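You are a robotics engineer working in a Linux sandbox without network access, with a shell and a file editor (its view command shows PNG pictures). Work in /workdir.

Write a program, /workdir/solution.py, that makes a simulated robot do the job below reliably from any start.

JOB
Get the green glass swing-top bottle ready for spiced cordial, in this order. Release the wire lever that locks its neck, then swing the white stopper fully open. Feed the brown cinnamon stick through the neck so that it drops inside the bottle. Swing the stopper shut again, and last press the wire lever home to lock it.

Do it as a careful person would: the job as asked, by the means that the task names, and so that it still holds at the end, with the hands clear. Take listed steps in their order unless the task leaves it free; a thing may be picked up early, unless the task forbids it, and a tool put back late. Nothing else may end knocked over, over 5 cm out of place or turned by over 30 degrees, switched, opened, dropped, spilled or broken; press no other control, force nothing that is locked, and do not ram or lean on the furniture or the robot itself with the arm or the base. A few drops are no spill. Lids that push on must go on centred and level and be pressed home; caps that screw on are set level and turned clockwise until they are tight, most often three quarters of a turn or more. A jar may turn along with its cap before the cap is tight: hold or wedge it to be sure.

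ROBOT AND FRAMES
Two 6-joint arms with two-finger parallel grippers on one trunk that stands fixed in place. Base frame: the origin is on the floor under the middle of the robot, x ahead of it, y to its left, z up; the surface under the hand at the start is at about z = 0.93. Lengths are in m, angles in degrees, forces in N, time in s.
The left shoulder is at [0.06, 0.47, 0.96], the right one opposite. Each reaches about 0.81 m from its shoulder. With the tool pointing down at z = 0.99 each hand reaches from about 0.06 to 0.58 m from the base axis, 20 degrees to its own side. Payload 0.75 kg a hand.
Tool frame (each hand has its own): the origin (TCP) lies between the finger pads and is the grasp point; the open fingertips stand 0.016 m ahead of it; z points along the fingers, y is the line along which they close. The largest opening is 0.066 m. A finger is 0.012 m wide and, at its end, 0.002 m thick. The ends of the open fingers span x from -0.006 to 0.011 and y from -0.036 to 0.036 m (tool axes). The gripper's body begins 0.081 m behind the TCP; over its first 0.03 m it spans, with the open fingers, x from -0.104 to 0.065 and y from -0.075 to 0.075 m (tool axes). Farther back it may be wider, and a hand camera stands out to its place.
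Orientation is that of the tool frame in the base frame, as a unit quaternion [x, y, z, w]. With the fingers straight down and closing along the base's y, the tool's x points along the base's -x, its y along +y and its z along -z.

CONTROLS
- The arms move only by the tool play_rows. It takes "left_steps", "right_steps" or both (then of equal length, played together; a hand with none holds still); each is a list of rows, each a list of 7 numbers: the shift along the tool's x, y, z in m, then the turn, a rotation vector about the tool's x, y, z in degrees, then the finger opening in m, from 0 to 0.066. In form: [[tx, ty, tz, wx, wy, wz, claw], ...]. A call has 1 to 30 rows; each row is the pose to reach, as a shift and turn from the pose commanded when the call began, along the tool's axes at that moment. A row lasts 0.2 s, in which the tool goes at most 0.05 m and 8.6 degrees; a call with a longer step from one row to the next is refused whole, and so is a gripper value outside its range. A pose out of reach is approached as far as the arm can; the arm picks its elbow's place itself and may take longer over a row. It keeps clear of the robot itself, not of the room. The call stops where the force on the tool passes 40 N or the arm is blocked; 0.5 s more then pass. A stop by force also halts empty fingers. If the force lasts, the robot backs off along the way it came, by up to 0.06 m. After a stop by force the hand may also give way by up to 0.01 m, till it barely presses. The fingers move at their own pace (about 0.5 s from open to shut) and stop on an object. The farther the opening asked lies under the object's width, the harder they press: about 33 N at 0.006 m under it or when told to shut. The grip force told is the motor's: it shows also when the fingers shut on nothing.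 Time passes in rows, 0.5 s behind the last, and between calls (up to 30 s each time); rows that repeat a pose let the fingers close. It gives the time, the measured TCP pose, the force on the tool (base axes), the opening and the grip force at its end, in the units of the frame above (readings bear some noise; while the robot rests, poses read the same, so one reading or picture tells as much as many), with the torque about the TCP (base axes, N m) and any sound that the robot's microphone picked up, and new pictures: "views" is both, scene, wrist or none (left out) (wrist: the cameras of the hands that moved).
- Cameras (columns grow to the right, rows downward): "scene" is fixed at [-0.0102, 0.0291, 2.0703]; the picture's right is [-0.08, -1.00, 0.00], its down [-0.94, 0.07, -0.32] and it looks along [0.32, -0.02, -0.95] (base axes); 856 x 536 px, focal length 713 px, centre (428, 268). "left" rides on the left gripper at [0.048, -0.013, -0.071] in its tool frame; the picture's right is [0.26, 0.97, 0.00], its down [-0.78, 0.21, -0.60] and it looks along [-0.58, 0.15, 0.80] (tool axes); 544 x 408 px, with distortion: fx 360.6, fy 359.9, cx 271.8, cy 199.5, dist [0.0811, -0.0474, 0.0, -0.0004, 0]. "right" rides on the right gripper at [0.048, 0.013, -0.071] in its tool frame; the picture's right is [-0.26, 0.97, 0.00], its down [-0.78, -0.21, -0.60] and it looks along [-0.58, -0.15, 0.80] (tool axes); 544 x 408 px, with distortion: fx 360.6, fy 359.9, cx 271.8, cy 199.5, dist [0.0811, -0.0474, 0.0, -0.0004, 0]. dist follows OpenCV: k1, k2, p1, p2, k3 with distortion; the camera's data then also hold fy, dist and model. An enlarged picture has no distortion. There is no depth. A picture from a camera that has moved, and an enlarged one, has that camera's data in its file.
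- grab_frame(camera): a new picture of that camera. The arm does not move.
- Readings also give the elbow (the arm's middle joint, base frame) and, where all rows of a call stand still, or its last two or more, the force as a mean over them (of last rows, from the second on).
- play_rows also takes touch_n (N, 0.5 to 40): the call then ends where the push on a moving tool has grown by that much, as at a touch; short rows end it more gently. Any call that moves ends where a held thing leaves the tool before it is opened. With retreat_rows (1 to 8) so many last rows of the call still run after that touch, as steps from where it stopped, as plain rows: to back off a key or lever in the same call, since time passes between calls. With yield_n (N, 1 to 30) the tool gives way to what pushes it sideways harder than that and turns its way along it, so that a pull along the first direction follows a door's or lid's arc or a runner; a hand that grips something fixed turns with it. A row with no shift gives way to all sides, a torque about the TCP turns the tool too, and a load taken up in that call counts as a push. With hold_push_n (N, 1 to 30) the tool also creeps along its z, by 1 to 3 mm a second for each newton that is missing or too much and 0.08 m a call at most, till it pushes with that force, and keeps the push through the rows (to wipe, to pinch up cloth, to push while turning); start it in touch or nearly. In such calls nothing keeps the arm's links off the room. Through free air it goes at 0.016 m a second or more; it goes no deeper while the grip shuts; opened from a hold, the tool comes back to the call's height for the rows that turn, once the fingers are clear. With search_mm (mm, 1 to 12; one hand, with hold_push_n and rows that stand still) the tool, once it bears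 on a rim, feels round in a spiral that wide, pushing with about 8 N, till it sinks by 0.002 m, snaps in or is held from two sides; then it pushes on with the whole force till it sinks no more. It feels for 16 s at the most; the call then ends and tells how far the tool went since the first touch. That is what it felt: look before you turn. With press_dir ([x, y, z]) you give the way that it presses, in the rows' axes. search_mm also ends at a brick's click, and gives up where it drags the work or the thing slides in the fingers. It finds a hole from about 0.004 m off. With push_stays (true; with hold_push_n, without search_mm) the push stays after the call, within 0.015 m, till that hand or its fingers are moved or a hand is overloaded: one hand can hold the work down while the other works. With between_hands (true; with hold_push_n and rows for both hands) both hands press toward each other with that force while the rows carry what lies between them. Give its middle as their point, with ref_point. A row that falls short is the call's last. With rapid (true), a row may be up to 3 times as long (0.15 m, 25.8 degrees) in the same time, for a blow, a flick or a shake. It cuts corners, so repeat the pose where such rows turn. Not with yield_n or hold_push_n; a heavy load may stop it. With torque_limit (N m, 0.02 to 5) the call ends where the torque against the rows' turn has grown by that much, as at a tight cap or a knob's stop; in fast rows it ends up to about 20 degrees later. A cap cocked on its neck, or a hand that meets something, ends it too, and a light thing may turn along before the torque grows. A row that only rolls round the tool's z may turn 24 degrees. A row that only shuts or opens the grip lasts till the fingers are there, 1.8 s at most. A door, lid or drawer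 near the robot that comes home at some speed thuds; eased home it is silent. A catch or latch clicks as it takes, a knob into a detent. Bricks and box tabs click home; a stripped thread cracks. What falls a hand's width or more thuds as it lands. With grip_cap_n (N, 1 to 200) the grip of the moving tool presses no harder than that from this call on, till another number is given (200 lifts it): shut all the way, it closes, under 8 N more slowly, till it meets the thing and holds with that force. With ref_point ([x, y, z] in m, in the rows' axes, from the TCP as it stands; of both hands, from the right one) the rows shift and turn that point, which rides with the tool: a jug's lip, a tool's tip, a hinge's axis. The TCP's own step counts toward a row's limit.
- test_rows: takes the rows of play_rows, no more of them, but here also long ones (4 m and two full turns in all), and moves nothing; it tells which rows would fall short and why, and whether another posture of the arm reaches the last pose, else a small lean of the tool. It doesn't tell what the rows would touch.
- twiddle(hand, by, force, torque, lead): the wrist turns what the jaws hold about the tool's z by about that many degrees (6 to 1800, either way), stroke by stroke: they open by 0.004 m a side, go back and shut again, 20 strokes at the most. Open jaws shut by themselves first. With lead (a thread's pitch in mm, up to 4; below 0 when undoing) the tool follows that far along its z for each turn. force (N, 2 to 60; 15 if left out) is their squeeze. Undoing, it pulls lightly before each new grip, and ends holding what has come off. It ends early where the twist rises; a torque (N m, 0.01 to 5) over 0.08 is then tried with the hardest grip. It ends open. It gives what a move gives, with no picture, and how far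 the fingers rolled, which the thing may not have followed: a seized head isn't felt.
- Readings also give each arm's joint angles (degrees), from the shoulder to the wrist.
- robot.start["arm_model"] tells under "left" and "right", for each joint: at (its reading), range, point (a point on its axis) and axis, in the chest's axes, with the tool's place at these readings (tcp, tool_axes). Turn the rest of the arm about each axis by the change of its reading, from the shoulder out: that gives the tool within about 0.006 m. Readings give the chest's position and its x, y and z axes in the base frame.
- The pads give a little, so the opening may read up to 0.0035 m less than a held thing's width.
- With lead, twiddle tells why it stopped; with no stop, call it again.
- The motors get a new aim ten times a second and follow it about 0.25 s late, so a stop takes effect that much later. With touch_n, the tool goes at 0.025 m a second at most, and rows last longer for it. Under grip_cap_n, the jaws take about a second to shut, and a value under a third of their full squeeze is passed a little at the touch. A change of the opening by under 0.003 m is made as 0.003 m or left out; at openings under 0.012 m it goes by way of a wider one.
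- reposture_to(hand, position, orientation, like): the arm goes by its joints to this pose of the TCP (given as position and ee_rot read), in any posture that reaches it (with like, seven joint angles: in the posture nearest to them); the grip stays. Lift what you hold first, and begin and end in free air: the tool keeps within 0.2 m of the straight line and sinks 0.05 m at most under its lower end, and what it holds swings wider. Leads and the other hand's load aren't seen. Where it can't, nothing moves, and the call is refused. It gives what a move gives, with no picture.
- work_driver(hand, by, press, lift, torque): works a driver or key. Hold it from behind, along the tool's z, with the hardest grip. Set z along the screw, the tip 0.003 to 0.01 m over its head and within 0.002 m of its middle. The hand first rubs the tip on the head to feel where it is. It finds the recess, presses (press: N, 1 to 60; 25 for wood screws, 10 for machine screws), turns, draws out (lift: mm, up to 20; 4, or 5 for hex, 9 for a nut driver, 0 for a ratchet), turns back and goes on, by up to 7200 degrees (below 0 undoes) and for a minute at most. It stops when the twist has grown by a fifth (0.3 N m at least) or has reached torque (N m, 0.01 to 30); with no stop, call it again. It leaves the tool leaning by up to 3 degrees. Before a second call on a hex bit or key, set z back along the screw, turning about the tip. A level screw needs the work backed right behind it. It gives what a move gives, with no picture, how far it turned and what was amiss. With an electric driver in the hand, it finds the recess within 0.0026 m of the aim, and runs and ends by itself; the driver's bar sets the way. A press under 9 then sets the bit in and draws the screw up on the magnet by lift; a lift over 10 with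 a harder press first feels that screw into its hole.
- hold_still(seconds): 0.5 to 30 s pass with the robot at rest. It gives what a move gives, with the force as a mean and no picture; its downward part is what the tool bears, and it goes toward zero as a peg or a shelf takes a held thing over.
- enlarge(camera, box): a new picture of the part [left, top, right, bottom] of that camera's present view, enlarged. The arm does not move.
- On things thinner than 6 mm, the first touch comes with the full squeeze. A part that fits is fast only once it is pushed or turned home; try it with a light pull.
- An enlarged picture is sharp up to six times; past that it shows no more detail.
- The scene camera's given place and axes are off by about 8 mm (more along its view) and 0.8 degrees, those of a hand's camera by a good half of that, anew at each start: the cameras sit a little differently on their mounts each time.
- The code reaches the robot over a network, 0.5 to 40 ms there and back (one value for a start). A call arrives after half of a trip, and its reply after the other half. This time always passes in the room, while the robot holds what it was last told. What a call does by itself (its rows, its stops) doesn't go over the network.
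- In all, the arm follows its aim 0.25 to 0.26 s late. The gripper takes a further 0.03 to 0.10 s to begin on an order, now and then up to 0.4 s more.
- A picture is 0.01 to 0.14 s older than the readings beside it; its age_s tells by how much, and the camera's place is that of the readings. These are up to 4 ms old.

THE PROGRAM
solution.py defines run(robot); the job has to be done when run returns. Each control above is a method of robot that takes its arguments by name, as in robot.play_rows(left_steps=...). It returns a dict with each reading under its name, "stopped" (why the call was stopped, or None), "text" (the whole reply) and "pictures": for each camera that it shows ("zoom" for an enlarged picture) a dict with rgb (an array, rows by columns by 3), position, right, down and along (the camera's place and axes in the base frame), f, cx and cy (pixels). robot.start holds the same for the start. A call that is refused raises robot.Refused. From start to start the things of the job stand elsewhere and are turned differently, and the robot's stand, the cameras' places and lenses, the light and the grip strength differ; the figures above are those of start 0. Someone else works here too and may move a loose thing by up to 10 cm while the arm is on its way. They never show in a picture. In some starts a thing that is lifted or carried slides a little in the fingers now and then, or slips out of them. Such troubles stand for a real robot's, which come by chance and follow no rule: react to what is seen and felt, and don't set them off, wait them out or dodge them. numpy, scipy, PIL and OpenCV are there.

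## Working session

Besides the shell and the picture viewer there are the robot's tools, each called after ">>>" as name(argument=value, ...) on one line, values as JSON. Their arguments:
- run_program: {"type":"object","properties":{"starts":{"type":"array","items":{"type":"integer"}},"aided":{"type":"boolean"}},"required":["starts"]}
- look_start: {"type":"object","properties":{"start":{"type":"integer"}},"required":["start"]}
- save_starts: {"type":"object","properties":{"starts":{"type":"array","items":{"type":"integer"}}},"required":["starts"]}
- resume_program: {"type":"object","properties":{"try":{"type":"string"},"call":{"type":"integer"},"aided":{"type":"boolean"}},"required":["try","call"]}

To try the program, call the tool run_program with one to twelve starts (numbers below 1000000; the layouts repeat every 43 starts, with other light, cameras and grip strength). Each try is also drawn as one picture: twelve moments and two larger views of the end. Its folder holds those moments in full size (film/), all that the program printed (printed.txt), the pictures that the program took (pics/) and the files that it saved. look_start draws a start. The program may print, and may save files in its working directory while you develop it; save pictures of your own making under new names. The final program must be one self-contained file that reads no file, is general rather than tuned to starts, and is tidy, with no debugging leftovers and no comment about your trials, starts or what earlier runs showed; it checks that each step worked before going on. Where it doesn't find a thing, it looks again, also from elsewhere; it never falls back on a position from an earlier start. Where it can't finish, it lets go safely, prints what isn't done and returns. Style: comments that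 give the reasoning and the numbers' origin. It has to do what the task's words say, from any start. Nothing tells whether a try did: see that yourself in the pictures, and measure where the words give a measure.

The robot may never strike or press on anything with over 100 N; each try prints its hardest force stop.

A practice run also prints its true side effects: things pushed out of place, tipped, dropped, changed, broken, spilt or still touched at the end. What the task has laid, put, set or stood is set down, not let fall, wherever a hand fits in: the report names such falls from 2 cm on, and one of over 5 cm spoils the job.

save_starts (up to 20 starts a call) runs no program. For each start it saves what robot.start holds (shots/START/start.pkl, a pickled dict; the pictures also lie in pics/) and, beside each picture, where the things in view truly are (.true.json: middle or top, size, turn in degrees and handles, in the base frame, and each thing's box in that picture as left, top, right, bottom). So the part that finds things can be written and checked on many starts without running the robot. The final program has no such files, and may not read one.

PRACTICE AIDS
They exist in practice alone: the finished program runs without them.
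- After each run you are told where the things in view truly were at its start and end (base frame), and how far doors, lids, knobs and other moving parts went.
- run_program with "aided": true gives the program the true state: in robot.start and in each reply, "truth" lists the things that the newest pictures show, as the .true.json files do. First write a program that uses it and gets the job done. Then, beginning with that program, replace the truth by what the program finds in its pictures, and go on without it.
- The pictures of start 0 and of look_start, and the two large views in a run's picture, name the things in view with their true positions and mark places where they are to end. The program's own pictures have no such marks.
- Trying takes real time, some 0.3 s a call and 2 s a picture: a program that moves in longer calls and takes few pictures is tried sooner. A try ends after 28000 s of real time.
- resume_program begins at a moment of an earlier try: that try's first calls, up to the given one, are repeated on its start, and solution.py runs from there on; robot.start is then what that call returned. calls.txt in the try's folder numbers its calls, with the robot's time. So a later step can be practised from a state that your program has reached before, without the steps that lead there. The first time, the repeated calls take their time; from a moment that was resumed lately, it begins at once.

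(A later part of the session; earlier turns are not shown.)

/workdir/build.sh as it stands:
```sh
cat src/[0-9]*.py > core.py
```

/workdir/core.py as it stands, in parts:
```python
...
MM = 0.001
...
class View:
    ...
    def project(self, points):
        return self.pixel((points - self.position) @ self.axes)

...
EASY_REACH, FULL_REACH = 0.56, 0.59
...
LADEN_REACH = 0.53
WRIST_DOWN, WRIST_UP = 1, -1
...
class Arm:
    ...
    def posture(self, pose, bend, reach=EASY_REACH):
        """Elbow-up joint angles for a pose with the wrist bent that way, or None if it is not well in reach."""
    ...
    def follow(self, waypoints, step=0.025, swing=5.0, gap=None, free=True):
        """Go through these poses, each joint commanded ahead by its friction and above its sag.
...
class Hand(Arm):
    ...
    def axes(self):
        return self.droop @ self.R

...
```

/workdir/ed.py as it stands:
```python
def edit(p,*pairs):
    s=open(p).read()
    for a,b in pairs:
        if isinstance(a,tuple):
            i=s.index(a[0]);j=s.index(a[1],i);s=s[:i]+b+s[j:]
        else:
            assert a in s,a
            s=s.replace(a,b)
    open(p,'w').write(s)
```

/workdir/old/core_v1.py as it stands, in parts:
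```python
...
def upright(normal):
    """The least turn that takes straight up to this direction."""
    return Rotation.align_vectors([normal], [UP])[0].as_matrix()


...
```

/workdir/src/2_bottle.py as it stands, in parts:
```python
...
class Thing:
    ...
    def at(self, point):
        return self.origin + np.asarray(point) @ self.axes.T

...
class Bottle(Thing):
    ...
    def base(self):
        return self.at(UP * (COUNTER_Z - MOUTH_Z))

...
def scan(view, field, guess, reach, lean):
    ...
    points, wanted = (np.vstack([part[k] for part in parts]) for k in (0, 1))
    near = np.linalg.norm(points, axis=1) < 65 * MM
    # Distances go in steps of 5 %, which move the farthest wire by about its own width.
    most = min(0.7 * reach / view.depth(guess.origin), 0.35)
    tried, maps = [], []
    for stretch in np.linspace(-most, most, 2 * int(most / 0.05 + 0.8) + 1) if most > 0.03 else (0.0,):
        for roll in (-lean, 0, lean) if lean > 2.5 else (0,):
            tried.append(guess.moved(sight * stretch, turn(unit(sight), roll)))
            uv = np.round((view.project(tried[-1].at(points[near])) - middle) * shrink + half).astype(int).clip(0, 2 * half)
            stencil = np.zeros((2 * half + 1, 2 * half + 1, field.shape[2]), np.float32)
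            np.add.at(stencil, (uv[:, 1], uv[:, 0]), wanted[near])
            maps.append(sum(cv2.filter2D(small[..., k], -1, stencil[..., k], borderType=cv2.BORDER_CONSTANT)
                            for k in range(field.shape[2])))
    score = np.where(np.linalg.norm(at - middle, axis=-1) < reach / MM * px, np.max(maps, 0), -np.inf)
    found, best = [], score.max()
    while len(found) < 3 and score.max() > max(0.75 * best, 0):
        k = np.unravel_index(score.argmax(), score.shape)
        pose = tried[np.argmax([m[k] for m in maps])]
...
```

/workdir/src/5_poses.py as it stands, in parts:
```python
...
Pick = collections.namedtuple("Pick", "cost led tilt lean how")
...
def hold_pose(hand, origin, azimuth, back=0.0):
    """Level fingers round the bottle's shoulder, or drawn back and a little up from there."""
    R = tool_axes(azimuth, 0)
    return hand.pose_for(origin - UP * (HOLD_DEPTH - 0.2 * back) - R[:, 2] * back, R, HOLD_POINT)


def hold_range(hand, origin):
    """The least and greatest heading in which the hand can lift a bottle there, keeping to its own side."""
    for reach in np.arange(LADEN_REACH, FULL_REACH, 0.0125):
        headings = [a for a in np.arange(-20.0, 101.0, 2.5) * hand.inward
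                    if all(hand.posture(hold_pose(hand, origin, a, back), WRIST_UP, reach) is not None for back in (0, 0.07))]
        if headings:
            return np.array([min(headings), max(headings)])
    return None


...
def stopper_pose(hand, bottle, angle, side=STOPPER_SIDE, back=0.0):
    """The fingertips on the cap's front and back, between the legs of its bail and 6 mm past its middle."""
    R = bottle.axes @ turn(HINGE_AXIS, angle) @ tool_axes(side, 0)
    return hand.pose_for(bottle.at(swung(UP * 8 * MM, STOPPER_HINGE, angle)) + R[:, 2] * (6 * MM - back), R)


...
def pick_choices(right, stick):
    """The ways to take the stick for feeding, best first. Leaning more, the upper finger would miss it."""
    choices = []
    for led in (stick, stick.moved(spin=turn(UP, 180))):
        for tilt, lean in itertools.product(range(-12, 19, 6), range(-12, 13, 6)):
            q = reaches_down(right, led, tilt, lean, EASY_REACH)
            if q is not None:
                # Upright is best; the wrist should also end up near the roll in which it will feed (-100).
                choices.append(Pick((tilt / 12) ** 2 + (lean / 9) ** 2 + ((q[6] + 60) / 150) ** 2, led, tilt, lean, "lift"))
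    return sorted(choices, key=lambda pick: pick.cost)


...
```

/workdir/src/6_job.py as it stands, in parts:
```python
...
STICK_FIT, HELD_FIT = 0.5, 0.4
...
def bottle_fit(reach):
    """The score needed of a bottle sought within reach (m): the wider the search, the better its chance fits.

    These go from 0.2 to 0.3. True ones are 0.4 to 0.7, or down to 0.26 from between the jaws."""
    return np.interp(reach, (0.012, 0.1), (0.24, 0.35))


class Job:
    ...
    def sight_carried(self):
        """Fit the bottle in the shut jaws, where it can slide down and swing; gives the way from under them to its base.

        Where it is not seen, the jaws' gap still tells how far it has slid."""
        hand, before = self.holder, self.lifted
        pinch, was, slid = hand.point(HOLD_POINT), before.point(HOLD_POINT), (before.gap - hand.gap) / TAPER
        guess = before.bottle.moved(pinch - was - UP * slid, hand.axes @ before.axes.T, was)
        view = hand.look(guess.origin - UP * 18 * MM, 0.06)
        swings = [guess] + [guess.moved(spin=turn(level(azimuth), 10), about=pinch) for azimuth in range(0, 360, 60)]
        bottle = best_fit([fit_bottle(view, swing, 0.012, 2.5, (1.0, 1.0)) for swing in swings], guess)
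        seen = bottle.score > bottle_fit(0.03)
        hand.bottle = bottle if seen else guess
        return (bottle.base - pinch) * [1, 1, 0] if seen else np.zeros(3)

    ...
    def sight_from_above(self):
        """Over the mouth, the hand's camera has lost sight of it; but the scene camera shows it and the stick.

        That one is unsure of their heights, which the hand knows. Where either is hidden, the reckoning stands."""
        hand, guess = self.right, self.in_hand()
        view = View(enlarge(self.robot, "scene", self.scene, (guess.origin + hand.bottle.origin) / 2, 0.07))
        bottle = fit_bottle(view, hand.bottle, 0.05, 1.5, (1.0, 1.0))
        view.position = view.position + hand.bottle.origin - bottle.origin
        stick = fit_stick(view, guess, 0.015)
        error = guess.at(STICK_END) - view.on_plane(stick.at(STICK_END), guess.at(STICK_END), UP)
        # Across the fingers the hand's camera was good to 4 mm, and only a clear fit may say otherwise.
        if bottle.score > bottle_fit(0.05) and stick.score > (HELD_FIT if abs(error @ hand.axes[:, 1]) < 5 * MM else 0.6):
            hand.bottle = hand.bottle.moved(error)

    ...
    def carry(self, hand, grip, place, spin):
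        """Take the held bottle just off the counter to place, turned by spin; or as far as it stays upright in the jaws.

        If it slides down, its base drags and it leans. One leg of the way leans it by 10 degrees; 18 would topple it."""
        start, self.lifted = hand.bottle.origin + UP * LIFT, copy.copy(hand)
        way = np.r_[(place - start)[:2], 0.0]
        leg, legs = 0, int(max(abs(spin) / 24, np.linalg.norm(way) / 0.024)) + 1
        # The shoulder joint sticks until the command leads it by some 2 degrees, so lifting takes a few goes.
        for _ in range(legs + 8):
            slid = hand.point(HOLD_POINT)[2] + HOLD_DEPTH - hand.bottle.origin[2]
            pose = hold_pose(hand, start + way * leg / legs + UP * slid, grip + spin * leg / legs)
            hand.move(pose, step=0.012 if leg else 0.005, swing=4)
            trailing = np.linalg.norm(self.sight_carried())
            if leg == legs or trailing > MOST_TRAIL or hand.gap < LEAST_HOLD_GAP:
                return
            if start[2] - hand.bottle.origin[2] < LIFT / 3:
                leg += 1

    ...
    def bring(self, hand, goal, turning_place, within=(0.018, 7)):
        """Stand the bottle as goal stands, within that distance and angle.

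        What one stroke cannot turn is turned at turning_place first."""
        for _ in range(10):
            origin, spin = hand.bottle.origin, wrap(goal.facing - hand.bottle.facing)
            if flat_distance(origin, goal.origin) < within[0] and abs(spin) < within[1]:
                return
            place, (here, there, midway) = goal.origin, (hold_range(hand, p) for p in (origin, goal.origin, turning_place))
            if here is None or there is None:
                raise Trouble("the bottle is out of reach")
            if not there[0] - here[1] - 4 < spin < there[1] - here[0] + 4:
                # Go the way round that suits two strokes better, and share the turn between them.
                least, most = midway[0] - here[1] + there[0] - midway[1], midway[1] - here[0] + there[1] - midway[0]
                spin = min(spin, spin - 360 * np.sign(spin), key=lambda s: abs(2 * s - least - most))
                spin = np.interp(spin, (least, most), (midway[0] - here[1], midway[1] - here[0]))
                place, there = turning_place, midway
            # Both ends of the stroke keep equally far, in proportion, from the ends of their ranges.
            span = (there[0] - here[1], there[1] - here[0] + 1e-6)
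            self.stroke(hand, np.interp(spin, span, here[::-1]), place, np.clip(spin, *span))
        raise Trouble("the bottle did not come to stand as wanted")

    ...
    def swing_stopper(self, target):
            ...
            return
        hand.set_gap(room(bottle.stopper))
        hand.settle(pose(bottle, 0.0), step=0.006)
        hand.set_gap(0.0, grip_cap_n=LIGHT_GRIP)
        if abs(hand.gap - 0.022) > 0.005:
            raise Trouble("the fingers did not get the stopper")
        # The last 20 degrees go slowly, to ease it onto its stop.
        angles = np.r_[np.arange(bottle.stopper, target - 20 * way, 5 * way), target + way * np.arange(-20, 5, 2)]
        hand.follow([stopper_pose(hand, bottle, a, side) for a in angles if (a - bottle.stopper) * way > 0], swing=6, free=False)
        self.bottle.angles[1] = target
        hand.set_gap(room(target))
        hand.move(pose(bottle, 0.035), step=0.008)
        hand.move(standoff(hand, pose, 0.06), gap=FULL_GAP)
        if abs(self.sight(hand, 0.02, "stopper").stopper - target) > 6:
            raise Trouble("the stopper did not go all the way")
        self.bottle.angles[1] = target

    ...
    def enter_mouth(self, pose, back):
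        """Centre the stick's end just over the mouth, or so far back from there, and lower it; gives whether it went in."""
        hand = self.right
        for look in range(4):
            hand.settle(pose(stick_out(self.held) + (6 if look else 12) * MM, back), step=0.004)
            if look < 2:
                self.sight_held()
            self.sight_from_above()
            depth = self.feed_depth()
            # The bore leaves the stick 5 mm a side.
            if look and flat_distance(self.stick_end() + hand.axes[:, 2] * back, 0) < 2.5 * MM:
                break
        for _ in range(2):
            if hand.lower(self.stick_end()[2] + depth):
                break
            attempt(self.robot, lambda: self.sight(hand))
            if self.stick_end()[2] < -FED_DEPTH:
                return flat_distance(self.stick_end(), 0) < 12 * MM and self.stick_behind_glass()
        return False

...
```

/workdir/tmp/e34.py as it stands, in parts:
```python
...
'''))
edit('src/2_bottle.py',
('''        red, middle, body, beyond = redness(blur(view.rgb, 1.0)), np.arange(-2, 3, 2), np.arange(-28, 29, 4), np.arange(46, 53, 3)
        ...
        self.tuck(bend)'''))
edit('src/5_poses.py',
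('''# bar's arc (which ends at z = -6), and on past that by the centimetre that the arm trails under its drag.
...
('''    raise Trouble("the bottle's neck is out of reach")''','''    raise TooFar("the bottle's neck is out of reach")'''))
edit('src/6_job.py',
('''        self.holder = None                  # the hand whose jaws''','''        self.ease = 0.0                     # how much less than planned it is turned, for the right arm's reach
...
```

```bash
cd /workdir && cat > tmp/e35.py <<'E'
from ed import edit
edit('src/2_bottle.py',
('''            uv = np.round((view.project(tried[-1].at(points[near])) - middle) * shrink + half).astype(int).clip(0, 2 * half)
''','''            uv = (view.project(tried[-1].at(points[near])) - middle) * shrink + half
            uv = np.round(uv).astype(int).clip(0, 2 * half)
'''))
edit('src/5_poses.py',
('''    for reach in np.arange(LADEN_REACH, FULL_REACH, 0.0125):
        headings = [a for a in np.arange(-20.0, 101.0, 2.5) * hand.inward
                    if all(hand.posture(hold_pose(hand, origin, a, back), WRIST_UP, reach) is not None for back in (0, 0.07))]
''','''    def reaches(azimuth, back):
        return hand.posture(hold_pose(hand, origin, azimuth, back), WRIST_UP, reach) is not None

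    for reach in np.arange(LADEN_REACH, FULL_REACH, 0.0125):
        headings = [a for a in np.arange(-20.0, 101.0, 2.5) * hand.inward if reaches(a, 0.0) and reaches(a, 0.07)]
'''),
('''                choices.append(Pick((tilt / 12) ** 2 + (lean / 9) ** 2 + ((q[6] + 60) / 150) ** 2, led, tilt, lean, "lift"))
''','''                cost = (tilt / 12) ** 2 + (lean / 9) ** 2 + ((q[6] + 60) / 150) ** 2
                choices.append(Pick(cost, led, tilt, lean, "lift"))
'''))
edit('src/6_job.py',
('''"""Fit the bottle in the shut jaws, where it can slide down and swing; gives the way from under them to its base.
''','''"""Fit the bottle in the shut jaws, where it can slide down and swing; gives how far its base is aside.
'''),
('''        if bottle.score > bottle_fit(0.05) and stick.score > (HELD_FIT if abs(error @ hand.axes[:, 1]) < 5 * MM else 0.6):
''','''        needed = HELD_FIT if abs(error @ hand.axes[:, 1]) < 5 * MM else 0.6
        if bottle.score > bottle_fit(0.05) and stick.score > needed:
'''),
('''"""Take the held bottle just off the counter to place, turned by spin; or as far as it stays upright in the jaws.

        If it slides down, its base drags and it leans. One leg of the way leans it by 10 degrees; 18 would topple it."""''',
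'''"""Take the held bottle just off the counter to place, turned by spin; or as far as it stays upright.

        If it slides down, its base drags and it leans: by 10 degrees in one leg of the way; 18 would topple it."""'''),
('''            place, (here, there, midway) = goal.origin, (hold_range(hand, p) for p in (origin, goal.origin, turning_place))
''','''            place = goal.origin
            here, there, midway = (hold_range(hand, p) for p in (origin, place, turning_place))
'''),
('''        hand.follow([stopper_pose(hand, bottle, a, side) for a in angles if (a - bottle.stopper) * way > 0], swing=6, free=False)
''','''        angles = angles[(angles - bottle.stopper) * way > 0]
        hand.follow([stopper_pose(hand, bottle, angle, side) for angle in angles], swing=6, free=False)
'''),
('''"""Centre the stick's end just over the mouth, or so far back from there, and lower it; gives whether it went in."""''',
'''"""Centre the stick's end over the mouth, or so far back from there, and lower it; gives whether it went in."""'''))
E
PYTHONPATH=. python tmp/e35.py && sh build.sh && python -c "import core" && awk 'length>120{print FILENAME": "FNR": "length}' src/*.py
```

```text
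(no output)
```

>>> run_program(starts=[14,80,91,105,110,111,112,113,115,117,118,124], aided=true)

```text
start 14: the program ran to its end; ended at 527 s after 366 calls; force stops 0; side effects: none; picture: runs/031_start14/film.png
truly, at the start (base frame, m): apple bottle wire lever middle [0.556, 0.042, 1.107], turned to -0.0 degrees (shut 0.0, open 60.0); apple bottle stopper middle [0.54, 0.049, 1.142], turned to -0.0 degrees (shut 0.0, open 130.0); cinnamon stick middle [0.342, -0.082, 0.934], turned 40.0 degrees; apple bottle middle [0.541, 0.049, 1.032], turned 64.0 degrees; coffee mill crank middle [0.61, -0.456, 1.119], turned to -0.0 degrees (shut 0.0, open 360.0); pistachio middle [0.553, 0.535, 0.942], turned -120.0 degrees; pistachio middle [0.553, 0.559, 0.942], turned -100.0 degrees; pistachio middle [0.569, 0.524, 0.942], turned -68.0 degrees; pistachio middle [0.563, 0.547, 0.941], turned -86.0 degrees; coffee canister middle [0.58, -0.57, 0.97], turned -90.0 degrees; pistachio middle [0.576, 0.534, 0.941], turned -33.0 degrees; grey bowl middle [0.585, 0.547, 0.962], turned 0.0 degrees; pistachio middle [0.567, 0.577, 0.942], turned 174.0 degrees; pistachio middle [0.584, 0.519, 0.942], turned 30.0 degrees; pistachio middle [0.574, 0.566, 0.941], turned -148.0 degrees; coffee mill middle [0.61, -0.4, 1.011], turned -90.0 degrees
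truly, at the end (base frame, m): apple bottle wire lever middle [0.554, 0.037, 1.107], turned to -0.0 degrees (shut 0.0, open 60.0); apple bottle stopper middle [0.538, 0.044, 1.142], turned to 2.1 degrees (shut 0.0, open 130.0); cinnamon stick middle [0.534, 0.048, 0.961], turned 134.0 degrees; apple bottle middle [0.539, 0.044, 1.032], turned 67.0 degrees; coffee mill crank middle [0.61, -0.456, 1.119], turned to -0.0 degrees (shut 0.0, open 360.0); pistachio middle [0.553, 0.535, 0.942], turned -120.0 degrees; pistachio middle [0.553, 0.559, 0.942], turned -100.0 degrees; pistachio middle [0.569, 0.524, 0.942], turned -68.0 degrees; pistachio middle [0.563, 0.547, 0.941], turned -86.0 degrees; pistachio middle [0.576, 0.534, 0.941], turned -33.0 degrees; coffee canister middle [0.58, -0.57, 0.97], turned -90.0 degrees; grey bowl middle [0.585, 0.547, 0.962], turned 0.0 degrees; pistachio middle [0.567, 0.577, 0.942], turned 174.0 degrees; pistachio middle [0.584, 0.519, 0.942], turned 30.0 degrees; pistachio middle [0.574, 0.566, 0.941], turned -148.0 degrees; coffee mill middle [0.61, -0.4, 1.011], turned -90.0 degrees
truly, parts that move: apple bottle wire lever turns from 0 (shut) to 60 (open) degrees: -0 at the start, -0 to 60 on the way, -0 at the end; apple bottle stopper turns from 0 (shut) to 130 (open) degrees: -0 at the start, -0 to 130 on the way, 2.1 at the end; coffee mill crank turns from 0 (shut) to 360 (open) degrees: -0 at the start, -0 to -0 on the way, -0 at the end; mug wall cupboard flap turns from 0 (shut) to 85 (open) degrees: 0 at the start, 0 to 0 on the way, 0 at the end; baking cabinet top drawer slides from 0 (shut) to 400 (open) mm: 0 at the start, 0 to 0 on the way, 0 at the end; drawer unit top drawer slides from 0 (shut) to 400 (open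) mm: 0 at the start, 0 to 0 on the way, 0 at the end; drawer unit third drawer slides from 0 (shut) to 400 (open) mm: 0 at the start, 0 to 0 on the way, 0 at the end
Done.

start 80: the program ran to its end; ended at 594 s after 391 calls; force stops 0; side effects: none; picture: runs/031_start80/film.png
truly, at the start (base frame, m): apple bottle wire lever middle [0.485, 0.077, 1.107], turned to -0.0 degrees (shut 0.0, open 60.0); apple bottle stopper middle [0.499, 0.067, 1.142], turned to -0.0 degrees (shut 0.0, open 130.0); cinnamon stick middle [0.637, -0.277, 0.934], turned 121.0 degrees; apple bottle middle [0.498, 0.067, 1.032], turned -128.0 degrees
truly, at the end (base frame, m): apple bottle wire lever middle [0.47, 0.073, 1.107], turned to -0.0 degrees (shut 0.0, open 60.0); apple bottle stopper middle [0.483, 0.062, 1.142], turned to -0.0 degrees (shut 0.0, open 130.0); cinnamon stick middle [0.474, 0.059, 0.967], turned 174.0 degrees; apple bottle middle [0.483, 0.063, 1.032], turned -127.0 degrees
truly, parts that move: apple bottle wire lever turns from 0 (shut) to 60 (open) degrees: -0 at the start, -0 to 60 on the way, -0 at the end; apple bottle stopper turns from 0 (shut) to 130 (open) degrees: -0 at the start, -0 to 130 on the way, -0 at the end; drawer unit top drawer slides from 0 (shut) to 400 (open) mm: 0 at the start, 0 to 0 on the way, 0 at the end; baking cabinet top drawer slides from 0 (shut) to 400 (open) mm: 0 at the start, 0 to 0 on the way, 0 at the end
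Done.

start 91: the program ran to its end; ended at 366 s after 226 calls; force stops 0; side effects: none; picture: runs/031_start91/film.png
truly, at the start (base frame, m): apple bottle wire lever middle [0.47, 0.008, 1.107], turned to -0.0 degrees (shut 0.0, open 60.0); apple bottle stopper middle [0.477, 0.024, 1.142], turned to -0.0 degrees (shut 0.0, open 130.0); cinnamon stick middle [0.339, -0.175, 0.934], turned 35.0 degrees; apple bottle middle [0.477, 0.023, 1.032], turned -24.0 degrees; coffee mill crank middle [0.66, -0.506, 1.119], turned to -0.0 degrees (shut 0.0, open 360.0); pistachio middle [0.603, 0.485, 0.942], turned -120.0 degrees; pistachio middle [0.603, 0.509, 0.942], turned -100.0 degrees; pistachio middle [0.613, 0.497, 0.941], turned -86.0 degrees; pistachio middle [0.619, 0.474, 0.942], turned -68.0 degrees; pistachio middle [0.617, 0.527, 0.942], turned 174.0 degrees; pistachio middle [0.626, 0.484, 0.941], turned -33.0 degrees; grey bowl middle [0.635, 0.497, 0.962], turned 0.0 degrees; pistachio middle [0.624, 0.516, 0.941], turned -148.0 degrees; pistachio middle [0.634, 0.469, 0.942], turned 30.0 degrees; pistachio middle [0.636, 0.497, 0.941], turned 92.0 degrees; grounds cup middle [0.636, -0.45, 0.967], turned -90.0 degrees
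truly, at the end (base frame, m): apple bottle wire lever middle [0.478, -0.005, 1.107], turned to -0.0 degrees (shut 0.0, open 60.0); apple bottle stopper middle [0.484, 0.012, 1.142], turned to -0.0 degrees (shut 0.0, open 130.0); cinnamon stick middle [0.487, 0.015, 0.961], turned 48.0 degrees; apple bottle middle [0.483, 0.011, 1.032], turned -19.0 degrees; coffee mill crank middle [0.66, -0.506, 1.119], turned to -0.0 degrees (shut 0.0, open 360.0); pistachio middle [0.603, 0.485, 0.942], turned -120.0 degrees; pistachio middle [0.603, 0.509, 0.942], turned -100.0 degrees; pistachio middle [0.613, 0.497, 0.941], turned -86.0 degrees; pistachio middle [0.619, 0.474, 0.942], turned -68.0 degrees; pistachio middle [0.617, 0.527, 0.942], turned 174.0 degrees; pistachio middle [0.626, 0.484, 0.941], turned -33.0 degrees; grey bowl middle [0.635, 0.497, 0.962], turned 0.0 degrees; pistachio middle [0.624, 0.516, 0.941], turned -148.0 degrees; pistachio middle [0.634, 0.469, 0.942], turned 30.0 degrees; pistachio middle [0.636, 0.497, 0.941], turned 92.0 degrees; grounds cup middle [0.636, -0.45, 0.967], turned -90.0 degrees
truly, parts that move: apple bottle wire lever turns from 0 (shut) to 60 (open) degrees: -0 at the start, -0 to 60 on the way, -0 at the end; apple bottle stopper turns from 0 (shut) to 130 (open) degrees: -0 at the start, -0 to 130 on the way, -0 at the end; coffee mill crank turns from 0 (shut) to 360 (open) degrees: -0 at the start, -0 to -0 on the way, -0 at the end; mug wall cupboard flap turns from 0 (shut) to 85 (open) degrees: 0 at the start, 0 to 0 on the way, 0 at the end; baking cabinet top drawer slides from 0 (shut) to 400 (open) mm: 0 at the start, 0 to 0 on the way, 0 at the end; drawer unit top drawer slides from 0 (shut) to 400 (open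) mm: 0 at the start, 0 to 0 on the way, 0 at the end
Done.

start 105: the program ran to its end; ended at 450 s after 286 calls; force stops 0; side effects: none; picture: runs/031_start105/film.png
truly, at the start (base frame, m): apple bottle wire lever middle [0.425, -0.003, 1.107], turned to -0.0 degrees (shut 0.0, open 60.0); apple bottle stopper middle [0.428, -0.02, 1.142], turned to -0.0 degrees (shut 0.0, open 130.0); cinnamon stick middle [0.373, -0.118, 0.934], turned -49.0 degrees; apple bottle middle [0.428, -0.019, 1.032], turned -170.0 degrees; pistachio middle [0.603, 0.409, 0.942], turned -100.0 degrees; pistachio middle [0.603, 0.385, 0.942], turned -120.0 degrees; pistachio middle [0.617, 0.427, 0.942], turned 174.0 degrees; pistachio middle [0.613, 0.397, 0.941], turned -86.0 degrees; dip bowl middle [0.605, 0.595, 0.96], turned 0.0 degrees; pistachio middle [0.624, 0.416, 0.941], turned -148.0 degrees; pistachio middle [0.619, 0.374, 0.942], turned -68.0 degrees; grey bowl middle [0.635, 0.397, 0.962], turned 0.0 degrees; pistachio middle [0.635, 0.431, 0.943], turned 116.0 degrees; pistachio middle [0.626, 0.384, 0.941], turned -33.0 degrees; pistachio middle [0.636, 0.397, 0.941], turned 92.0 degrees; pistachio middle [0.643, 0.41, 0.941], turned 145.0 degrees
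truly, at the end (base frame, m): apple bottle wire lever middle [0.427, -0.006, 1.107], turned to -0.0 degrees (shut 0.0, open 60.0); apple bottle stopper middle [0.429, -0.023, 1.142], turned to -0.0 degrees (shut 0.0, open 130.0); cinnamon stick middle [0.417, -0.031, 0.969], turned 116.0 degrees; apple bottle middle [0.429, -0.022, 1.032], turned -172.0 degrees; pistachio middle [0.603, 0.409, 0.942], turned -100.0 degrees; pistachio middle [0.603, 0.385, 0.942], turned -120.0 degrees; pistachio middle [0.617, 0.427, 0.942], turned 174.0 degrees; pistachio middle [0.613, 0.397, 0.941], turned -86.0 degrees; dip bowl middle [0.605, 0.595, 0.96], turned 0.0 degrees; pistachio middle [0.624, 0.416, 0.941], turned -148.0 degrees; pistachio middle [0.619, 0.374, 0.942], turned -68.0 degrees; grey bowl middle [0.635, 0.397, 0.962], turned 0.0 degrees; pistachio middle [0.635, 0.431, 0.943], turned 116.0 degrees; pistachio middle [0.626, 0.384, 0.941], turned -33.0 degrees; pistachio middle [0.636, 0.397, 0.941], turned 92.0 degrees; pistachio middle [0.643, 0.41, 0.941], turned 145.0 degrees
truly, parts that move: apple bottle wire lever turns from 0 (shut) to 60 (open) degrees: -0 at the start, -0 to 60 on the way, -0 at the end; apple bottle stopper turns from 0 (shut) to 130 (open) degrees: -0 at the start, -0 to 130 on the way, -0 at the end; drawer unit top drawer slides from 0 (shut) to 400 (open) mm: 0 at the start, 0 to 0 on the way, 0 at the end; coffee mill crank turns from 0 (shut) to 360 (open) degrees: -0 at the start, -0 to -0 on the way, -0 at the end
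Done.

start 110: the program ran to its end; ended at 481 s after 311 calls; force stops 0; side effects: none; picture: runs/031_start110/film.png
truly, at the start (base frame, m): apple bottle wire lever middle [0.479, 0.051, 1.107], turned to -0.0 degrees (shut 0.0, open 60.0); apple bottle stopper middle [0.495, 0.043, 1.142], turned to -0.0 degrees (shut 0.0, open 130.0); cinnamon stick middle [0.459, -0.124, 0.934], turned -46.0 degrees; apple bottle middle [0.494, 0.043, 1.032], turned -118.0 degrees; dip bowl middle [0.655, 0.545, 0.96], turned 0.0 degrees; round table mat middle [0.675, 0.535, 0.931], turned 0.0 degrees; pistachio middle [0.685, 0.381, 0.943], turned 116.0 degrees
truly, at the end (base frame, m): apple bottle wire lever middle [0.467, 0.054, 1.107], turned to -0.0 degrees (shut 0.0, open 60.0); apple bottle stopper middle [0.482, 0.046, 1.142], turned to -0.0 degrees (shut 0.0, open 130.0); cinnamon stick middle [0.478, 0.033, 0.969], turned -178.0 degrees; apple bottle middle [0.481, 0.046, 1.032], turned -119.0 degrees; dip bowl middle [0.655, 0.545, 0.96], turned 0.0 degrees; round table mat middle [0.675, 0.535, 0.931], turned 0.0 degrees; pistachio middle [0.685, 0.381, 0.943], turned 116.0 degrees
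truly, parts that move: apple bottle wire lever turns from 0 (shut) to 60 (open) degrees: -0 at the start, -0 to 60 on the way, -0 at the end; apple bottle stopper turns from 0 (shut) to 130 (open) degrees: -0 at the start, -0 to 130 on the way, -0 at the end; drawer unit top drawer slides from 0 (shut) to 400 (open) mm: 0 at the start, 0 to 0 on the way, 0 at the end; drawer unit third drawer slides from 0 (shut) to 400 (open) mm: 0 at the start, 0 to 0 on the way, 0 at the end
Done.

start 111: the program ran to its end; ended at 363 s after 237 calls; force stops 0; side effects: none; picture: runs/031_start111/film.png
truly, at the start (base frame, m): apple bottle wire lever middle [0.47, 0.041, 1.107], turned to -0.0 degrees (shut 0.0, open 60.0); apple bottle stopper middle [0.453, 0.046, 1.142], turned to -0.0 degrees (shut 0.0, open 130.0); cinnamon stick middle [0.424, -0.174, 0.934], turned -140.0 degrees; apple bottle middle [0.454, 0.046, 1.032], turned 73.0 degrees; pistachio middle [0.617, 0.427, 0.942], turned 174.0 degrees; dip bowl middle [0.605, 0.595, 0.96], turned 0.0 degrees; pistachio middle [0.613, 0.397, 0.941], turned -86.0 degrees; pistachio middle [0.624, 0.416, 0.941], turned -148.0 degrees; pistachio middle [0.619, 0.374, 0.942], turned -68.0 degrees; grey bowl middle [0.635, 0.397, 0.962], turned 0.0 degrees; pistachio middle [0.635, 0.431, 0.943], turned 116.0 degrees; pistachio middle [0.626, 0.384, 0.941], turned -33.0 degrees; pistachio middle [0.636, 0.397, 0.941], turned 92.0 degrees; grounds cup middle [0.636, -0.55, 0.967], turned -90.0 degrees; coffee mill middle [0.66, -0.55, 1.011], turned -90.0 degrees; pistachio middle [0.643, 0.41, 0.941], turned 145.0 degrees
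truly, at the end (base frame, m): apple bottle wire lever middle [0.475, 0.04, 1.107], turned to -0.0 degrees (shut 0.0, open 60.0); apple bottle stopper middle [0.458, 0.045, 1.142], turned to -0.0 degrees (shut 0.0, open 130.0); cinnamon stick middle [0.463, 0.033, 0.968], turned -160.0 degrees; apple bottle middle [0.459, 0.045, 1.032], turned 73.0 degrees; pistachio middle [0.617, 0.427, 0.942], turned 174.0 degrees; dip bowl middle [0.605, 0.595, 0.96], turned 0.0 degrees; pistachio middle [0.613, 0.397, 0.941], turned -86.0 degrees; pistachio middle [0.624, 0.416, 0.941], turned -148.0 degrees; pistachio middle [0.619, 0.374, 0.942], turned -68.0 degrees; grey bowl middle [0.635, 0.397, 0.962], turned 0.0 degrees; pistachio middle [0.635, 0.431, 0.943], turned 116.0 degrees; pistachio middle [0.626, 0.384, 0.941], turned -33.0 degrees; pistachio middle [0.636, 0.397, 0.941], turned 92.0 degrees; grounds cup middle [0.636, -0.55, 0.967], turned -90.0 degrees; pistachio middle [0.643, 0.41, 0.941], turned 145.0 degrees; coffee mill middle [0.66, -0.55, 1.011], turned -90.0 degrees
truly, parts that move: apple bottle wire lever turns from 0 (shut) to 60 (open) degrees: -0 at the start, -0 to 60 on the way, -0 at the end; apple bottle stopper turns from 0 (shut) to 130 (open) degrees: -0 at the start, -0 to 130 on the way, -0 at the end; drawer unit top drawer slides from 0 (shut) to 400 (open) mm: 0 at the start, 0 to 0 on the way, 0 at the end; coffee mill crank turns from 0 (shut) to 360 (open) degrees: -0 at the start, -0 to -0 on the way, -0 at the end
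Done.

start 112: the program ran to its end; ended at 548 s after 339 calls; force stops 0; side effects: none; picture: runs/031_start112/film.png
truly, at the start (base frame, m): apple bottle wire lever middle [0.611, 0.172, 1.107], turned to -0.0 degrees (shut 0.0, open 60.0); apple bottle stopper middle [0.619, 0.157, 1.142], turned to -0.0 degrees (shut 0.0, open 130.0); cinnamon stick middle [0.503, -0.039, 0.934], turned -135.0 degrees; apple bottle middle [0.619, 0.158, 1.032], turned -150.0 degrees; coffee mill crank middle [0.71, -0.456, 1.119], turned to -0.0 degrees (shut 0.0, open 360.0); pistachio middle [0.653, 0.535, 0.942], turned -120.0 degrees; pistachio middle [0.653, 0.559, 0.942], turned -100.0 degrees; pistachio middle [0.663, 0.547, 0.941], turned -86.0 degrees; pistachio middle [0.669, 0.524, 0.942], turned -68.0 degrees; pistachio middle [0.676, 0.534, 0.941], turned -33.0 degrees; coffee canister middle [0.68, -0.57, 0.97], turned -90.0 degrees; pistachio middle [0.667, 0.577, 0.942], turned 174.0 degrees; grey bowl middle [0.685, 0.547, 0.962], turned 0.0 degrees; pistachio middle [0.674, 0.566, 0.941], turned -148.0 degrees; pistachio middle [0.684, 0.519, 0.942], turned 30.0 degrees; pistachio middle [0.686, 0.547, 0.941], turned 92.0 degrees
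truly, at the end (base frame, m): apple bottle wire lever middle [0.616, 0.17, 1.107], turned to -0.0 degrees (shut 0.0, open 60.0); apple bottle stopper middle [0.626, 0.156, 1.142], turned to -0.0 degrees (shut 0.0, open 130.0); cinnamon stick middle [0.619, 0.155, 0.961], turned 11.0 degrees; apple bottle middle [0.625, 0.156, 1.032], turned -146.0 degrees; coffee mill crank middle [0.71, -0.456, 1.119], turned to -0.0 degrees (shut 0.0, open 360.0); pistachio middle [0.653, 0.535, 0.942], turned -120.0 degrees; pistachio middle [0.653, 0.559, 0.942], turned -100.0 degrees; pistachio middle [0.663, 0.547, 0.941], turned -86.0 degrees; pistachio middle [0.669, 0.524, 0.942], turned -68.0 degrees; pistachio middle [0.676, 0.534, 0.941], turned -33.0 degrees; coffee canister middle [0.68, -0.57, 0.97], turned -90.0 degrees; pistachio middle [0.667, 0.577, 0.942], turned 174.0 degrees; grey bowl middle [0.685, 0.547, 0.962], turned 0.0 degrees; pistachio middle [0.674, 0.566, 0.941], turned -148.0 degrees; pistachio middle [0.684, 0.519, 0.942], turned 30.0 degrees; pistachio middle [0.686, 0.547, 0.941], turned 92.0 degrees
truly, parts that move: apple bottle wire lever turns from 0 (shut) to 60 (open) degrees: -0 at the start, -0 to 60 on the way, -0 at the end; apple bottle stopper turns from 0 (shut) to 130 (open) degrees: -0 at the start, -0 to 130 on the way, -0 at the end; coffee mill crank turns from 0 (shut) to 360 (open) degrees: -0 at the start, -0 to -0 on the way, -0 at the end; drawer unit top drawer slides from 0 (shut) to 400 (open) mm: 0 at the start, 0 to 0 on the way, 0 at the end; baking cabinet top drawer slides from 0 (shut) to 400 (open) mm: 0 at the start, 0 to 0 on the way, 0 at the end; drawer unit third drawer slides from 0 (shut) to 400 (open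) mm: 0 at the start, 0 to 0 on the way, 0 at the end
Could not drop the cinnamon stick into the bottle: the stick was not seen where it should be.
Could not swing the stopper shut: a joint of the right arm cannot turn that far.
Done.

start 113: the program ran to its end; ended at 567 s after 371 calls; force stops 0; side effects: none; picture: runs/031_start113/film.png
truly, at the start (base frame, m): apple bottle wire lever middle [0.496, 0.027, 1.107], turned to -0.0 degrees (shut 0.0, open 60.0); apple bottle stopper middle [0.497, 0.01, 1.142], turned to -0.0 degrees (shut 0.0, open 130.0); cinnamon stick middle [0.443, -0.097, 0.934], turned 127.0 degrees; apple bottle middle [0.497, 0.011, 1.032], turned -176.0 degrees; pistachio middle [0.603, 0.509, 0.942], turned -100.0 degrees; pistachio middle [0.613, 0.497, 0.941], turned -86.0 degrees; pistachio middle [0.619, 0.474, 0.942], turned -68.0 degrees; pistachio middle [0.617, 0.527, 0.942], turned 174.0 degrees; pistachio middle [0.626, 0.484, 0.941], turned -33.0 degrees; grey bowl middle [0.635, 0.497, 0.962], turned 0.0 degrees; pistachio middle [0.624, 0.516, 0.941], turned -148.0 degrees; pistachio middle [0.634, 0.469, 0.942], turned 30.0 degrees; pistachio middle [0.636, 0.497, 0.941], turned 92.0 degrees; grounds cup middle [0.636, -0.45, 0.967], turned -90.0 degrees; coffee mill middle [0.66, -0.45, 1.011], turned -90.0 degrees; pistachio middle [0.635, 0.531, 0.943], turned 116.0 degrees
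truly, at the end (base frame, m): apple bottle wire lever middle [0.499, 0.024, 1.107], turned to -0.0 degrees (shut 0.0, open 60.0); apple bottle stopper middle [0.5, 0.007, 1.142], turned to -0.0 degrees (shut 0.0, open 130.0); cinnamon stick middle [0.502, 0.008, 0.961], turned 25.0 degrees; apple bottle middle [0.5, 0.007, 1.032], turned -177.0 degrees; pistachio middle [0.603, 0.509, 0.942], turned -100.0 degrees; pistachio middle [0.613, 0.497, 0.941], turned -86.0 degrees; pistachio middle [0.619, 0.474, 0.942], turned -68.0 degrees; pistachio middle [0.617, 0.527, 0.942], turned 174.0 degrees; pistachio middle [0.626, 0.484, 0.941], turned -33.0 degrees; grey bowl middle [0.635, 0.497, 0.962], turned 0.0 degrees; pistachio middle [0.624, 0.516, 0.941], turned -148.0 degrees; pistachio middle [0.634, 0.469, 0.942], turned 30.0 degrees; grounds cup middle [0.636, -0.45, 0.967], turned -90.0 degrees; coffee mill middle [0.66, -0.45, 1.011], turned -90.0 degrees; pistachio middle [0.636, 0.497, 0.941], turned 92.0 degrees; pistachio middle [0.635, 0.531, 0.943], turned 116.0 degrees
truly, parts that move: apple bottle wire lever turns from 0 (shut) to 60 (open) degrees: -0 at the start, -0.1 to 60 on the way, -0 at the end; apple bottle stopper turns from 0 (shut) to 130 (open) degrees: -0 at the start, -0 to 130 on the way, -0 at the end; mug wall cupboard flap turns from 0 (shut) to 85 (open) degrees: 0 at the start, 0 to 0 on the way, 0 at the end; baking cabinet top drawer slides from 0 (shut) to 400 (open) mm: 0 at the start, 0 to 0 on the way, 0 at the end; drawer unit top drawer slides from 0 (shut) to 400 (open) mm: 0 at the start, 0 to 0 on the way, 0 at the end; coffee mill crank turns from 0 (shut) to 360 (open) degrees: -0 at the start, -0 to -0 on the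 way, -0 at the end
Done.

start 115: the program ran to its end; ended at 500 s after 328 calls; force stops 0; side effects: none; picture: runs/031_start115/film.png
truly, at the start (base frame, m): apple bottle wire lever middle [0.392, -0.075, 1.107], turned to -0.0 degrees (shut 0.0, open 60.0); apple bottle stopper middle [0.388, -0.058, 1.142], turned to -0.0 degrees (shut 0.0, open 130.0); cinnamon stick middle [0.378, -0.236, 0.934], turned 145.0 degrees; apple bottle middle [0.388, -0.059, 1.032], turned 15.0 degrees; pistachio middle [0.613, 0.497, 0.941], turned -86.0 degrees; pistachio middle [0.619, 0.474, 0.942], turned -68.0 degrees; pistachio middle [0.617, 0.527, 0.942], turned 174.0 degrees; pistachio middle [0.626, 0.484, 0.941], turned -33.0 degrees; grey bowl middle [0.635, 0.497, 0.962], turned 0.0 degrees; pistachio middle [0.624, 0.516, 0.941], turned -148.0 degrees; pistachio middle [0.634, 0.469, 0.942], turned 30.0 degrees; pistachio middle [0.636, 0.497, 0.941], turned 92.0 degrees; pistachio middle [0.635, 0.531, 0.943], turned 116.0 degrees; grounds cup middle [0.636, -0.45, 0.967], turned -90.0 degrees; coffee mill middle [0.66, -0.45, 1.011], turned -90.0 degrees; pistachio middle [0.644, 0.483, 0.942], turned 19.0 degrees
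truly, at the end (base frame, m): apple bottle wire lever middle [0.391, -0.075, 1.107], turned to -0.0 degrees (shut 0.0, open 60.0); apple bottle stopper middle [0.387, -0.059, 1.142], turned to -0.0 degrees (shut 0.0, open 130.0); cinnamon stick middle [0.397, -0.048, 0.969], turned -145.0 degrees; apple bottle middle [0.387, -0.059, 1.032], turned 16.0 degrees; pistachio middle [0.613, 0.497, 0.941], turned -86.0 degrees; pistachio middle [0.619, 0.474, 0.942], turned -68.0 degrees; pistachio middle [0.617, 0.527, 0.942], turned 174.0 degrees; pistachio middle [0.626, 0.484, 0.941], turned -33.0 degrees; grey bowl middle [0.635, 0.497, 0.962], turned 0.0 degrees; pistachio middle [0.624, 0.516, 0.941], turned -148.0 degrees; pistachio middle [0.634, 0.469, 0.942], turned 30.0 degrees; pistachio middle [0.636, 0.497, 0.941], turned 92.0 degrees; pistachio middle [0.635, 0.531, 0.943], turned 116.0 degrees; grounds cup middle [0.636, -0.45, 0.967], turned -90.0 degrees; coffee mill middle [0.66, -0.45, 1.011], turned -90.0 degrees; pistachio middle [0.644, 0.483, 0.942], turned 19.0 degrees
truly, parts that move: apple bottle wire lever turns from 0 (shut) to 60 (open) degrees: -0 at the start, -0 to 60 on the way, -0 at the end; apple bottle stopper turns from 0 (shut) to 130 (open) degrees: -0 at the start, -0 to 130 on the way, -0 at the end; mug wall cupboard flap turns from 0 (shut) to 85 (open) degrees: 0 at the start, 0 to 0 on the way, 0 at the end; baking cabinet top drawer slides from 0 (shut) to 400 (open) mm: 0 at the start, 0 to 0 on the way, 0 at the end; drawer unit top drawer slides from 0 (shut) to 400 (open) mm: 0 at the start, 0 to 0 on the way, 0 at the end; coffee mill crank turns from 0 (shut) to 360 (open) degrees: -0 at the start, -0 to -0 on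 the way, -0 at the end
Could not drop the cinnamon stick into the bottle: the stick sits badly in the fingers.
Done.

start 117: the program ran to its end; ended at 395 s after 237 calls; force stops 0; side effects: none; picture: runs/031_start117/film.png
truly, at the start (base frame, m): apple bottle wire lever middle [0.361, -0.03, 1.107], turned to -0.0 degrees (shut 0.0, open 60.0); apple bottle stopper middle [0.372, -0.018, 1.142], turned to -0.0 degrees (shut 0.0, open 130.0); cinnamon stick middle [0.574, -0.117, 0.934], turned -179.0 degrees; apple bottle middle [0.372, -0.018, 1.032], turned -41.0 degrees; coffee mill crank middle [0.66, -0.506, 1.119], turned to -0.0 degrees (shut 0.0, open 360.0); pistachio middle [0.603, 0.485, 0.942], turned -120.0 degrees; pistachio middle [0.603, 0.509, 0.942], turned -100.0 degrees; pistachio middle [0.613, 0.497, 0.941], turned -86.0 degrees; pistachio middle [0.619, 0.474, 0.942], turned -68.0 degrees; pistachio middle [0.617, 0.527, 0.942], turned 174.0 degrees; pistachio middle [0.626, 0.484, 0.941], turned -33.0 degrees; grey bowl middle [0.635, 0.497, 0.962], turned 0.0 degrees; pistachio middle [0.624, 0.516, 0.941], turned -148.0 degrees; pistachio middle [0.634, 0.469, 0.942], turned 30.0 degrees; pistachio middle [0.636, 0.497, 0.941], turned 92.0 degrees; grounds cup middle [0.636, -0.45, 0.967], turned -90.0 degrees
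truly, at the end (base frame, m): apple bottle wire lever middle [0.363, -0.038, 1.107], turned to -0.0 degrees (shut 0.0, open 60.0); apple bottle stopper middle [0.374, -0.024, 1.142], turned to -0.0 degrees (shut 0.0, open 130.0); cinnamon stick middle [0.373, -0.024, 0.969], turned 87.0 degrees; apple bottle middle [0.373, -0.025, 1.032], turned -38.0 degrees; coffee mill crank middle [0.66, -0.506, 1.119], turned to -0.0 degrees (shut 0.0, open 360.0); pistachio middle [0.603, 0.485, 0.942], turned -120.0 degrees; pistachio middle [0.603, 0.509, 0.942], turned -100.0 degrees; pistachio middle [0.613, 0.497, 0.941], turned -86.0 degrees; pistachio middle [0.619, 0.474, 0.942], turned -68.0 degrees; pistachio middle [0.617, 0.527, 0.942], turned 174.0 degrees; pistachio middle [0.626, 0.484, 0.941], turned -33.0 degrees; grey bowl middle [0.635, 0.497, 0.962], turned 0.0 degrees; pistachio middle [0.624, 0.516, 0.941], turned -148.0 degrees; pistachio middle [0.634, 0.469, 0.942], turned 30.0 degrees; grounds cup middle [0.636, -0.45, 0.967], turned -90.0 degrees; pistachio middle [0.636, 0.497, 0.941], turned 92.0 degrees
truly, parts that move: apple bottle wire lever turns from 0 (shut) to 60 (open) degrees: -0 at the start, -0 to 60 on the way, -0 at the end; apple bottle stopper turns from 0 (shut) to 130 (open) degrees: -0 at the start, -0 to 130 on the way, -0 at the end; coffee mill crank turns from 0 (shut) to 360 (open) degrees: -0 at the start, -0 to -0 on the way, -0 at the end; baking cabinet top drawer slides from 0 (shut) to 400 (open) mm: 0 at the start, 0 to 0 on the way, 0 at the end; drawer unit top drawer slides from 0 (shut) to 400 (open) mm: 0 at the start, 0 to 0 on the way, 0 at the end; coffee maker switch turns from 0 (shut) to 24 (open) degrees: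 -0 at the start, -0 to -0 on the way, -0 at the end; drawer unit third drawer slides from 0 (shut) to 400 (open) mm: 0 at the start, 0 to 0 on the way, 0 at the end; mug wall cupboard flap turns from 0 (shut) to 85 (open) degrees: 0 at the start, 0 to 0 on the way, 0 at the end
Done.

start 118: the program ran to its end; ended at 377 s after 236 calls; force stops 0; side effects: none; picture: runs/031_start118/film.png
truly, at the start (base frame, m): apple bottle wire lever middle [0.466, 0.041, 1.107], turned to -0.0 degrees (shut 0.0, open 60.0); apple bottle stopper middle [0.458, 0.026, 1.142], turned to -0.0 degrees (shut 0.0, open 130.0); cinnamon stick middle [0.402, -0.078, 0.934], turned 123.0 degrees; apple bottle middle [0.458, 0.027, 1.032], turned 150.0 degrees; coffee mill crank middle [0.66, -0.556, 1.119], turned to -0.0 degrees (shut 0.0, open 360.0); pistachio middle [0.603, 0.459, 0.942], turned -100.0 degrees; pistachio middle [0.603, 0.435, 0.942], turned -120.0 degrees; pistachio middle [0.613, 0.447, 0.941], turned -86.0 degrees; pistachio middle [0.617, 0.477, 0.942], turned 174.0 degrees; pistachio middle [0.619, 0.424, 0.942], turned -68.0 degrees; pistachio middle [0.624, 0.466, 0.941], turned -148.0 degrees; grey bowl middle [0.635, 0.447, 0.962], turned 0.0 degrees; pistachio middle [0.626, 0.434, 0.941], turned -33.0 degrees; pistachio middle [0.635, 0.481, 0.943], turned 116.0 degrees; pistachio middle [0.636, 0.447, 0.941], turned 92.0 degrees; pistachio middle [0.634, 0.419, 0.942], turned 30.0 degrees
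truly, at the end (base frame, m): apple bottle wire lever middle [0.476, 0.044, 1.107], turned to -0.0 degrees (shut 0.0, open 60.0); apple bottle stopper middle [0.469, 0.028, 1.142], turned to -0.0 degrees (shut 0.0, open 130.0); cinnamon stick middle [0.468, 0.017, 0.969], turned -109.0 degrees; apple bottle middle [0.47, 0.029, 1.032], turned 158.0 degrees; coffee mill crank middle [0.66, -0.556, 1.119], turned to -0.0 degrees (shut 0.0, open 360.0); pistachio middle [0.603, 0.459, 0.942], turned -100.0 degrees; pistachio middle [0.603, 0.435, 0.942], turned -120.0 degrees; pistachio middle [0.613, 0.447, 0.941], turned -86.0 degrees; pistachio middle [0.617, 0.477, 0.942], turned 174.0 degrees; pistachio middle [0.619, 0.424, 0.942], turned -68.0 degrees; pistachio middle [0.624, 0.466, 0.941], turned -148.0 degrees; grey bowl middle [0.635, 0.447, 0.962], turned 0.0 degrees; pistachio middle [0.626, 0.434, 0.941], turned -33.0 degrees; pistachio middle [0.635, 0.481, 0.943], turned 116.0 degrees; pistachio middle [0.636, 0.447, 0.941], turned 92.0 degrees; grounds cup middle [0.636, -0.5, 0.967], turned -90.0 degrees
truly, parts that move: apple bottle wire lever turns from 0 (shut) to 60 (open) degrees: -0 at the start, -0 to 60 on the way, -0 at the end; apple bottle stopper turns from 0 (shut) to 130 (open) degrees: -0 at the start, -0 to 130 on the way, -0 at the end; coffee mill crank turns from 0 (shut) to 360 (open) degrees: -0 at the start, -0 to -0 on the way, -0 at the end; drawer unit top drawer slides from 0 (shut) to 400 (open) mm: 0 at the start, 0 to 0 on the way, 0 at the end; baking cabinet top drawer slides from 0 (shut) to 400 (open) mm: 0 at the start, 0 to 0 on the way, 0 at the end; drawer unit third drawer slides from 0 (shut) to 400 (open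) mm: 0 at the start, 0 to 0 on the way, 0 at the end
Done.

start 124: the program ran to its end; ended at 482 s after 308 calls; force stops 0; side effects: none; picture: runs/031_start124/film.png
truly, at the start (base frame, m): apple bottle wire lever middle [0.417, 0.039, 1.107], turned to -0.0 degrees (shut 0.0, open 60.0); apple bottle stopper middle [0.434, 0.036, 1.142], turned to -0.0 degrees (shut 0.0, open 130.0); cinnamon stick middle [0.443, -0.094, 0.934], turned -31.0 degrees; apple bottle middle [0.433, 0.036, 1.032], turned -101.0 degrees; pistachio middle [0.674, 0.466, 0.941], turned -148.0 degrees; pistachio middle [0.676, 0.434, 0.941], turned -33.0 degrees; grey bowl middle [0.685, 0.447, 0.962], turned 0.0 degrees; pistachio middle [0.685, 0.481, 0.943], turned 116.0 degrees; pistachio middle [0.686, 0.447, 0.941], turned 92.0 degrees; pistachio middle [0.684, 0.419, 0.942], turned 30.0 degrees; dip bowl middle [0.655, 0.645, 0.96], turned 0.0 degrees; grounds cup middle [0.686, -0.5, 0.967], turned -90.0 degrees; pistachio middle [0.693, 0.46, 0.941], turned 145.0 degrees; coffee mill middle [0.71, -0.5, 1.011], turned -90.0 degrees; pistachio middle [0.694, 0.433, 0.942], turned 19.0 degrees
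truly, at the end (base frame, m): apple bottle wire lever middle [0.419, 0.042, 1.107], turned to -0.0 degrees (shut 0.0, open 60.0); apple bottle stopper middle [0.436, 0.038, 1.142], turned to -0.0 degrees (shut 0.0, open 130.0); cinnamon stick middle [0.437, 0.037, 0.969], turned -160.0 degrees; apple bottle middle [0.435, 0.038, 1.032], turned -104.0 degrees; pistachio middle [0.674, 0.466, 0.941], turned -148.0 degrees; pistachio middle [0.676, 0.434, 0.941], turned -33.0 degrees; grey bowl middle [0.685, 0.447, 0.962], turned 0.0 degrees; pistachio middle [0.685, 0.481, 0.943], turned 116.0 degrees; pistachio middle [0.686, 0.447, 0.941], turned 92.0 degrees; pistachio middle [0.684, 0.419, 0.942], turned 30.0 degrees; dip bowl middle [0.655, 0.645, 0.96], turned 0.0 degrees; grounds cup middle [0.686, -0.5, 0.967], turned -90.0 degrees; pistachio middle [0.693, 0.46, 0.941], turned 145.0 degrees; coffee mill middle [0.71, -0.5, 1.011], turned -90.0 degrees; pistachio middle [0.694, 0.433, 0.942], turned 19.0 degrees
truly, parts that move: apple bottle wire lever turns from 0 (shut) to 60 (open) degrees: -0 at the start, -0 to 60 on the way, -0 at the end; apple bottle stopper turns from 0 (shut) to 130 (open) degrees: -0 at the start, -0 to 130 on the way, -0 at the end; drawer unit top drawer slides from 0 (shut) to 400 (open) mm: 0 at the start, 0 to 0 on the way, 0 at the end; coffee mill crank turns from 0 (shut) to 360 (open) degrees: -0 at the start, -0 to -0 on the way, -0 at the end; baking cabinet top drawer slides from 0 (shut) to 400 (open) mm: 0 at the start, 0 to 0 on the way, 0 at the end; drawer unit third drawer slides from 0 (shut) to 400 (open) mm: 0 at the start, 0 to 0 on the way, 0 at the end
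Could not drop the cinnamon stick into the bottle: the stick was not seen where it should be.
Done.
```

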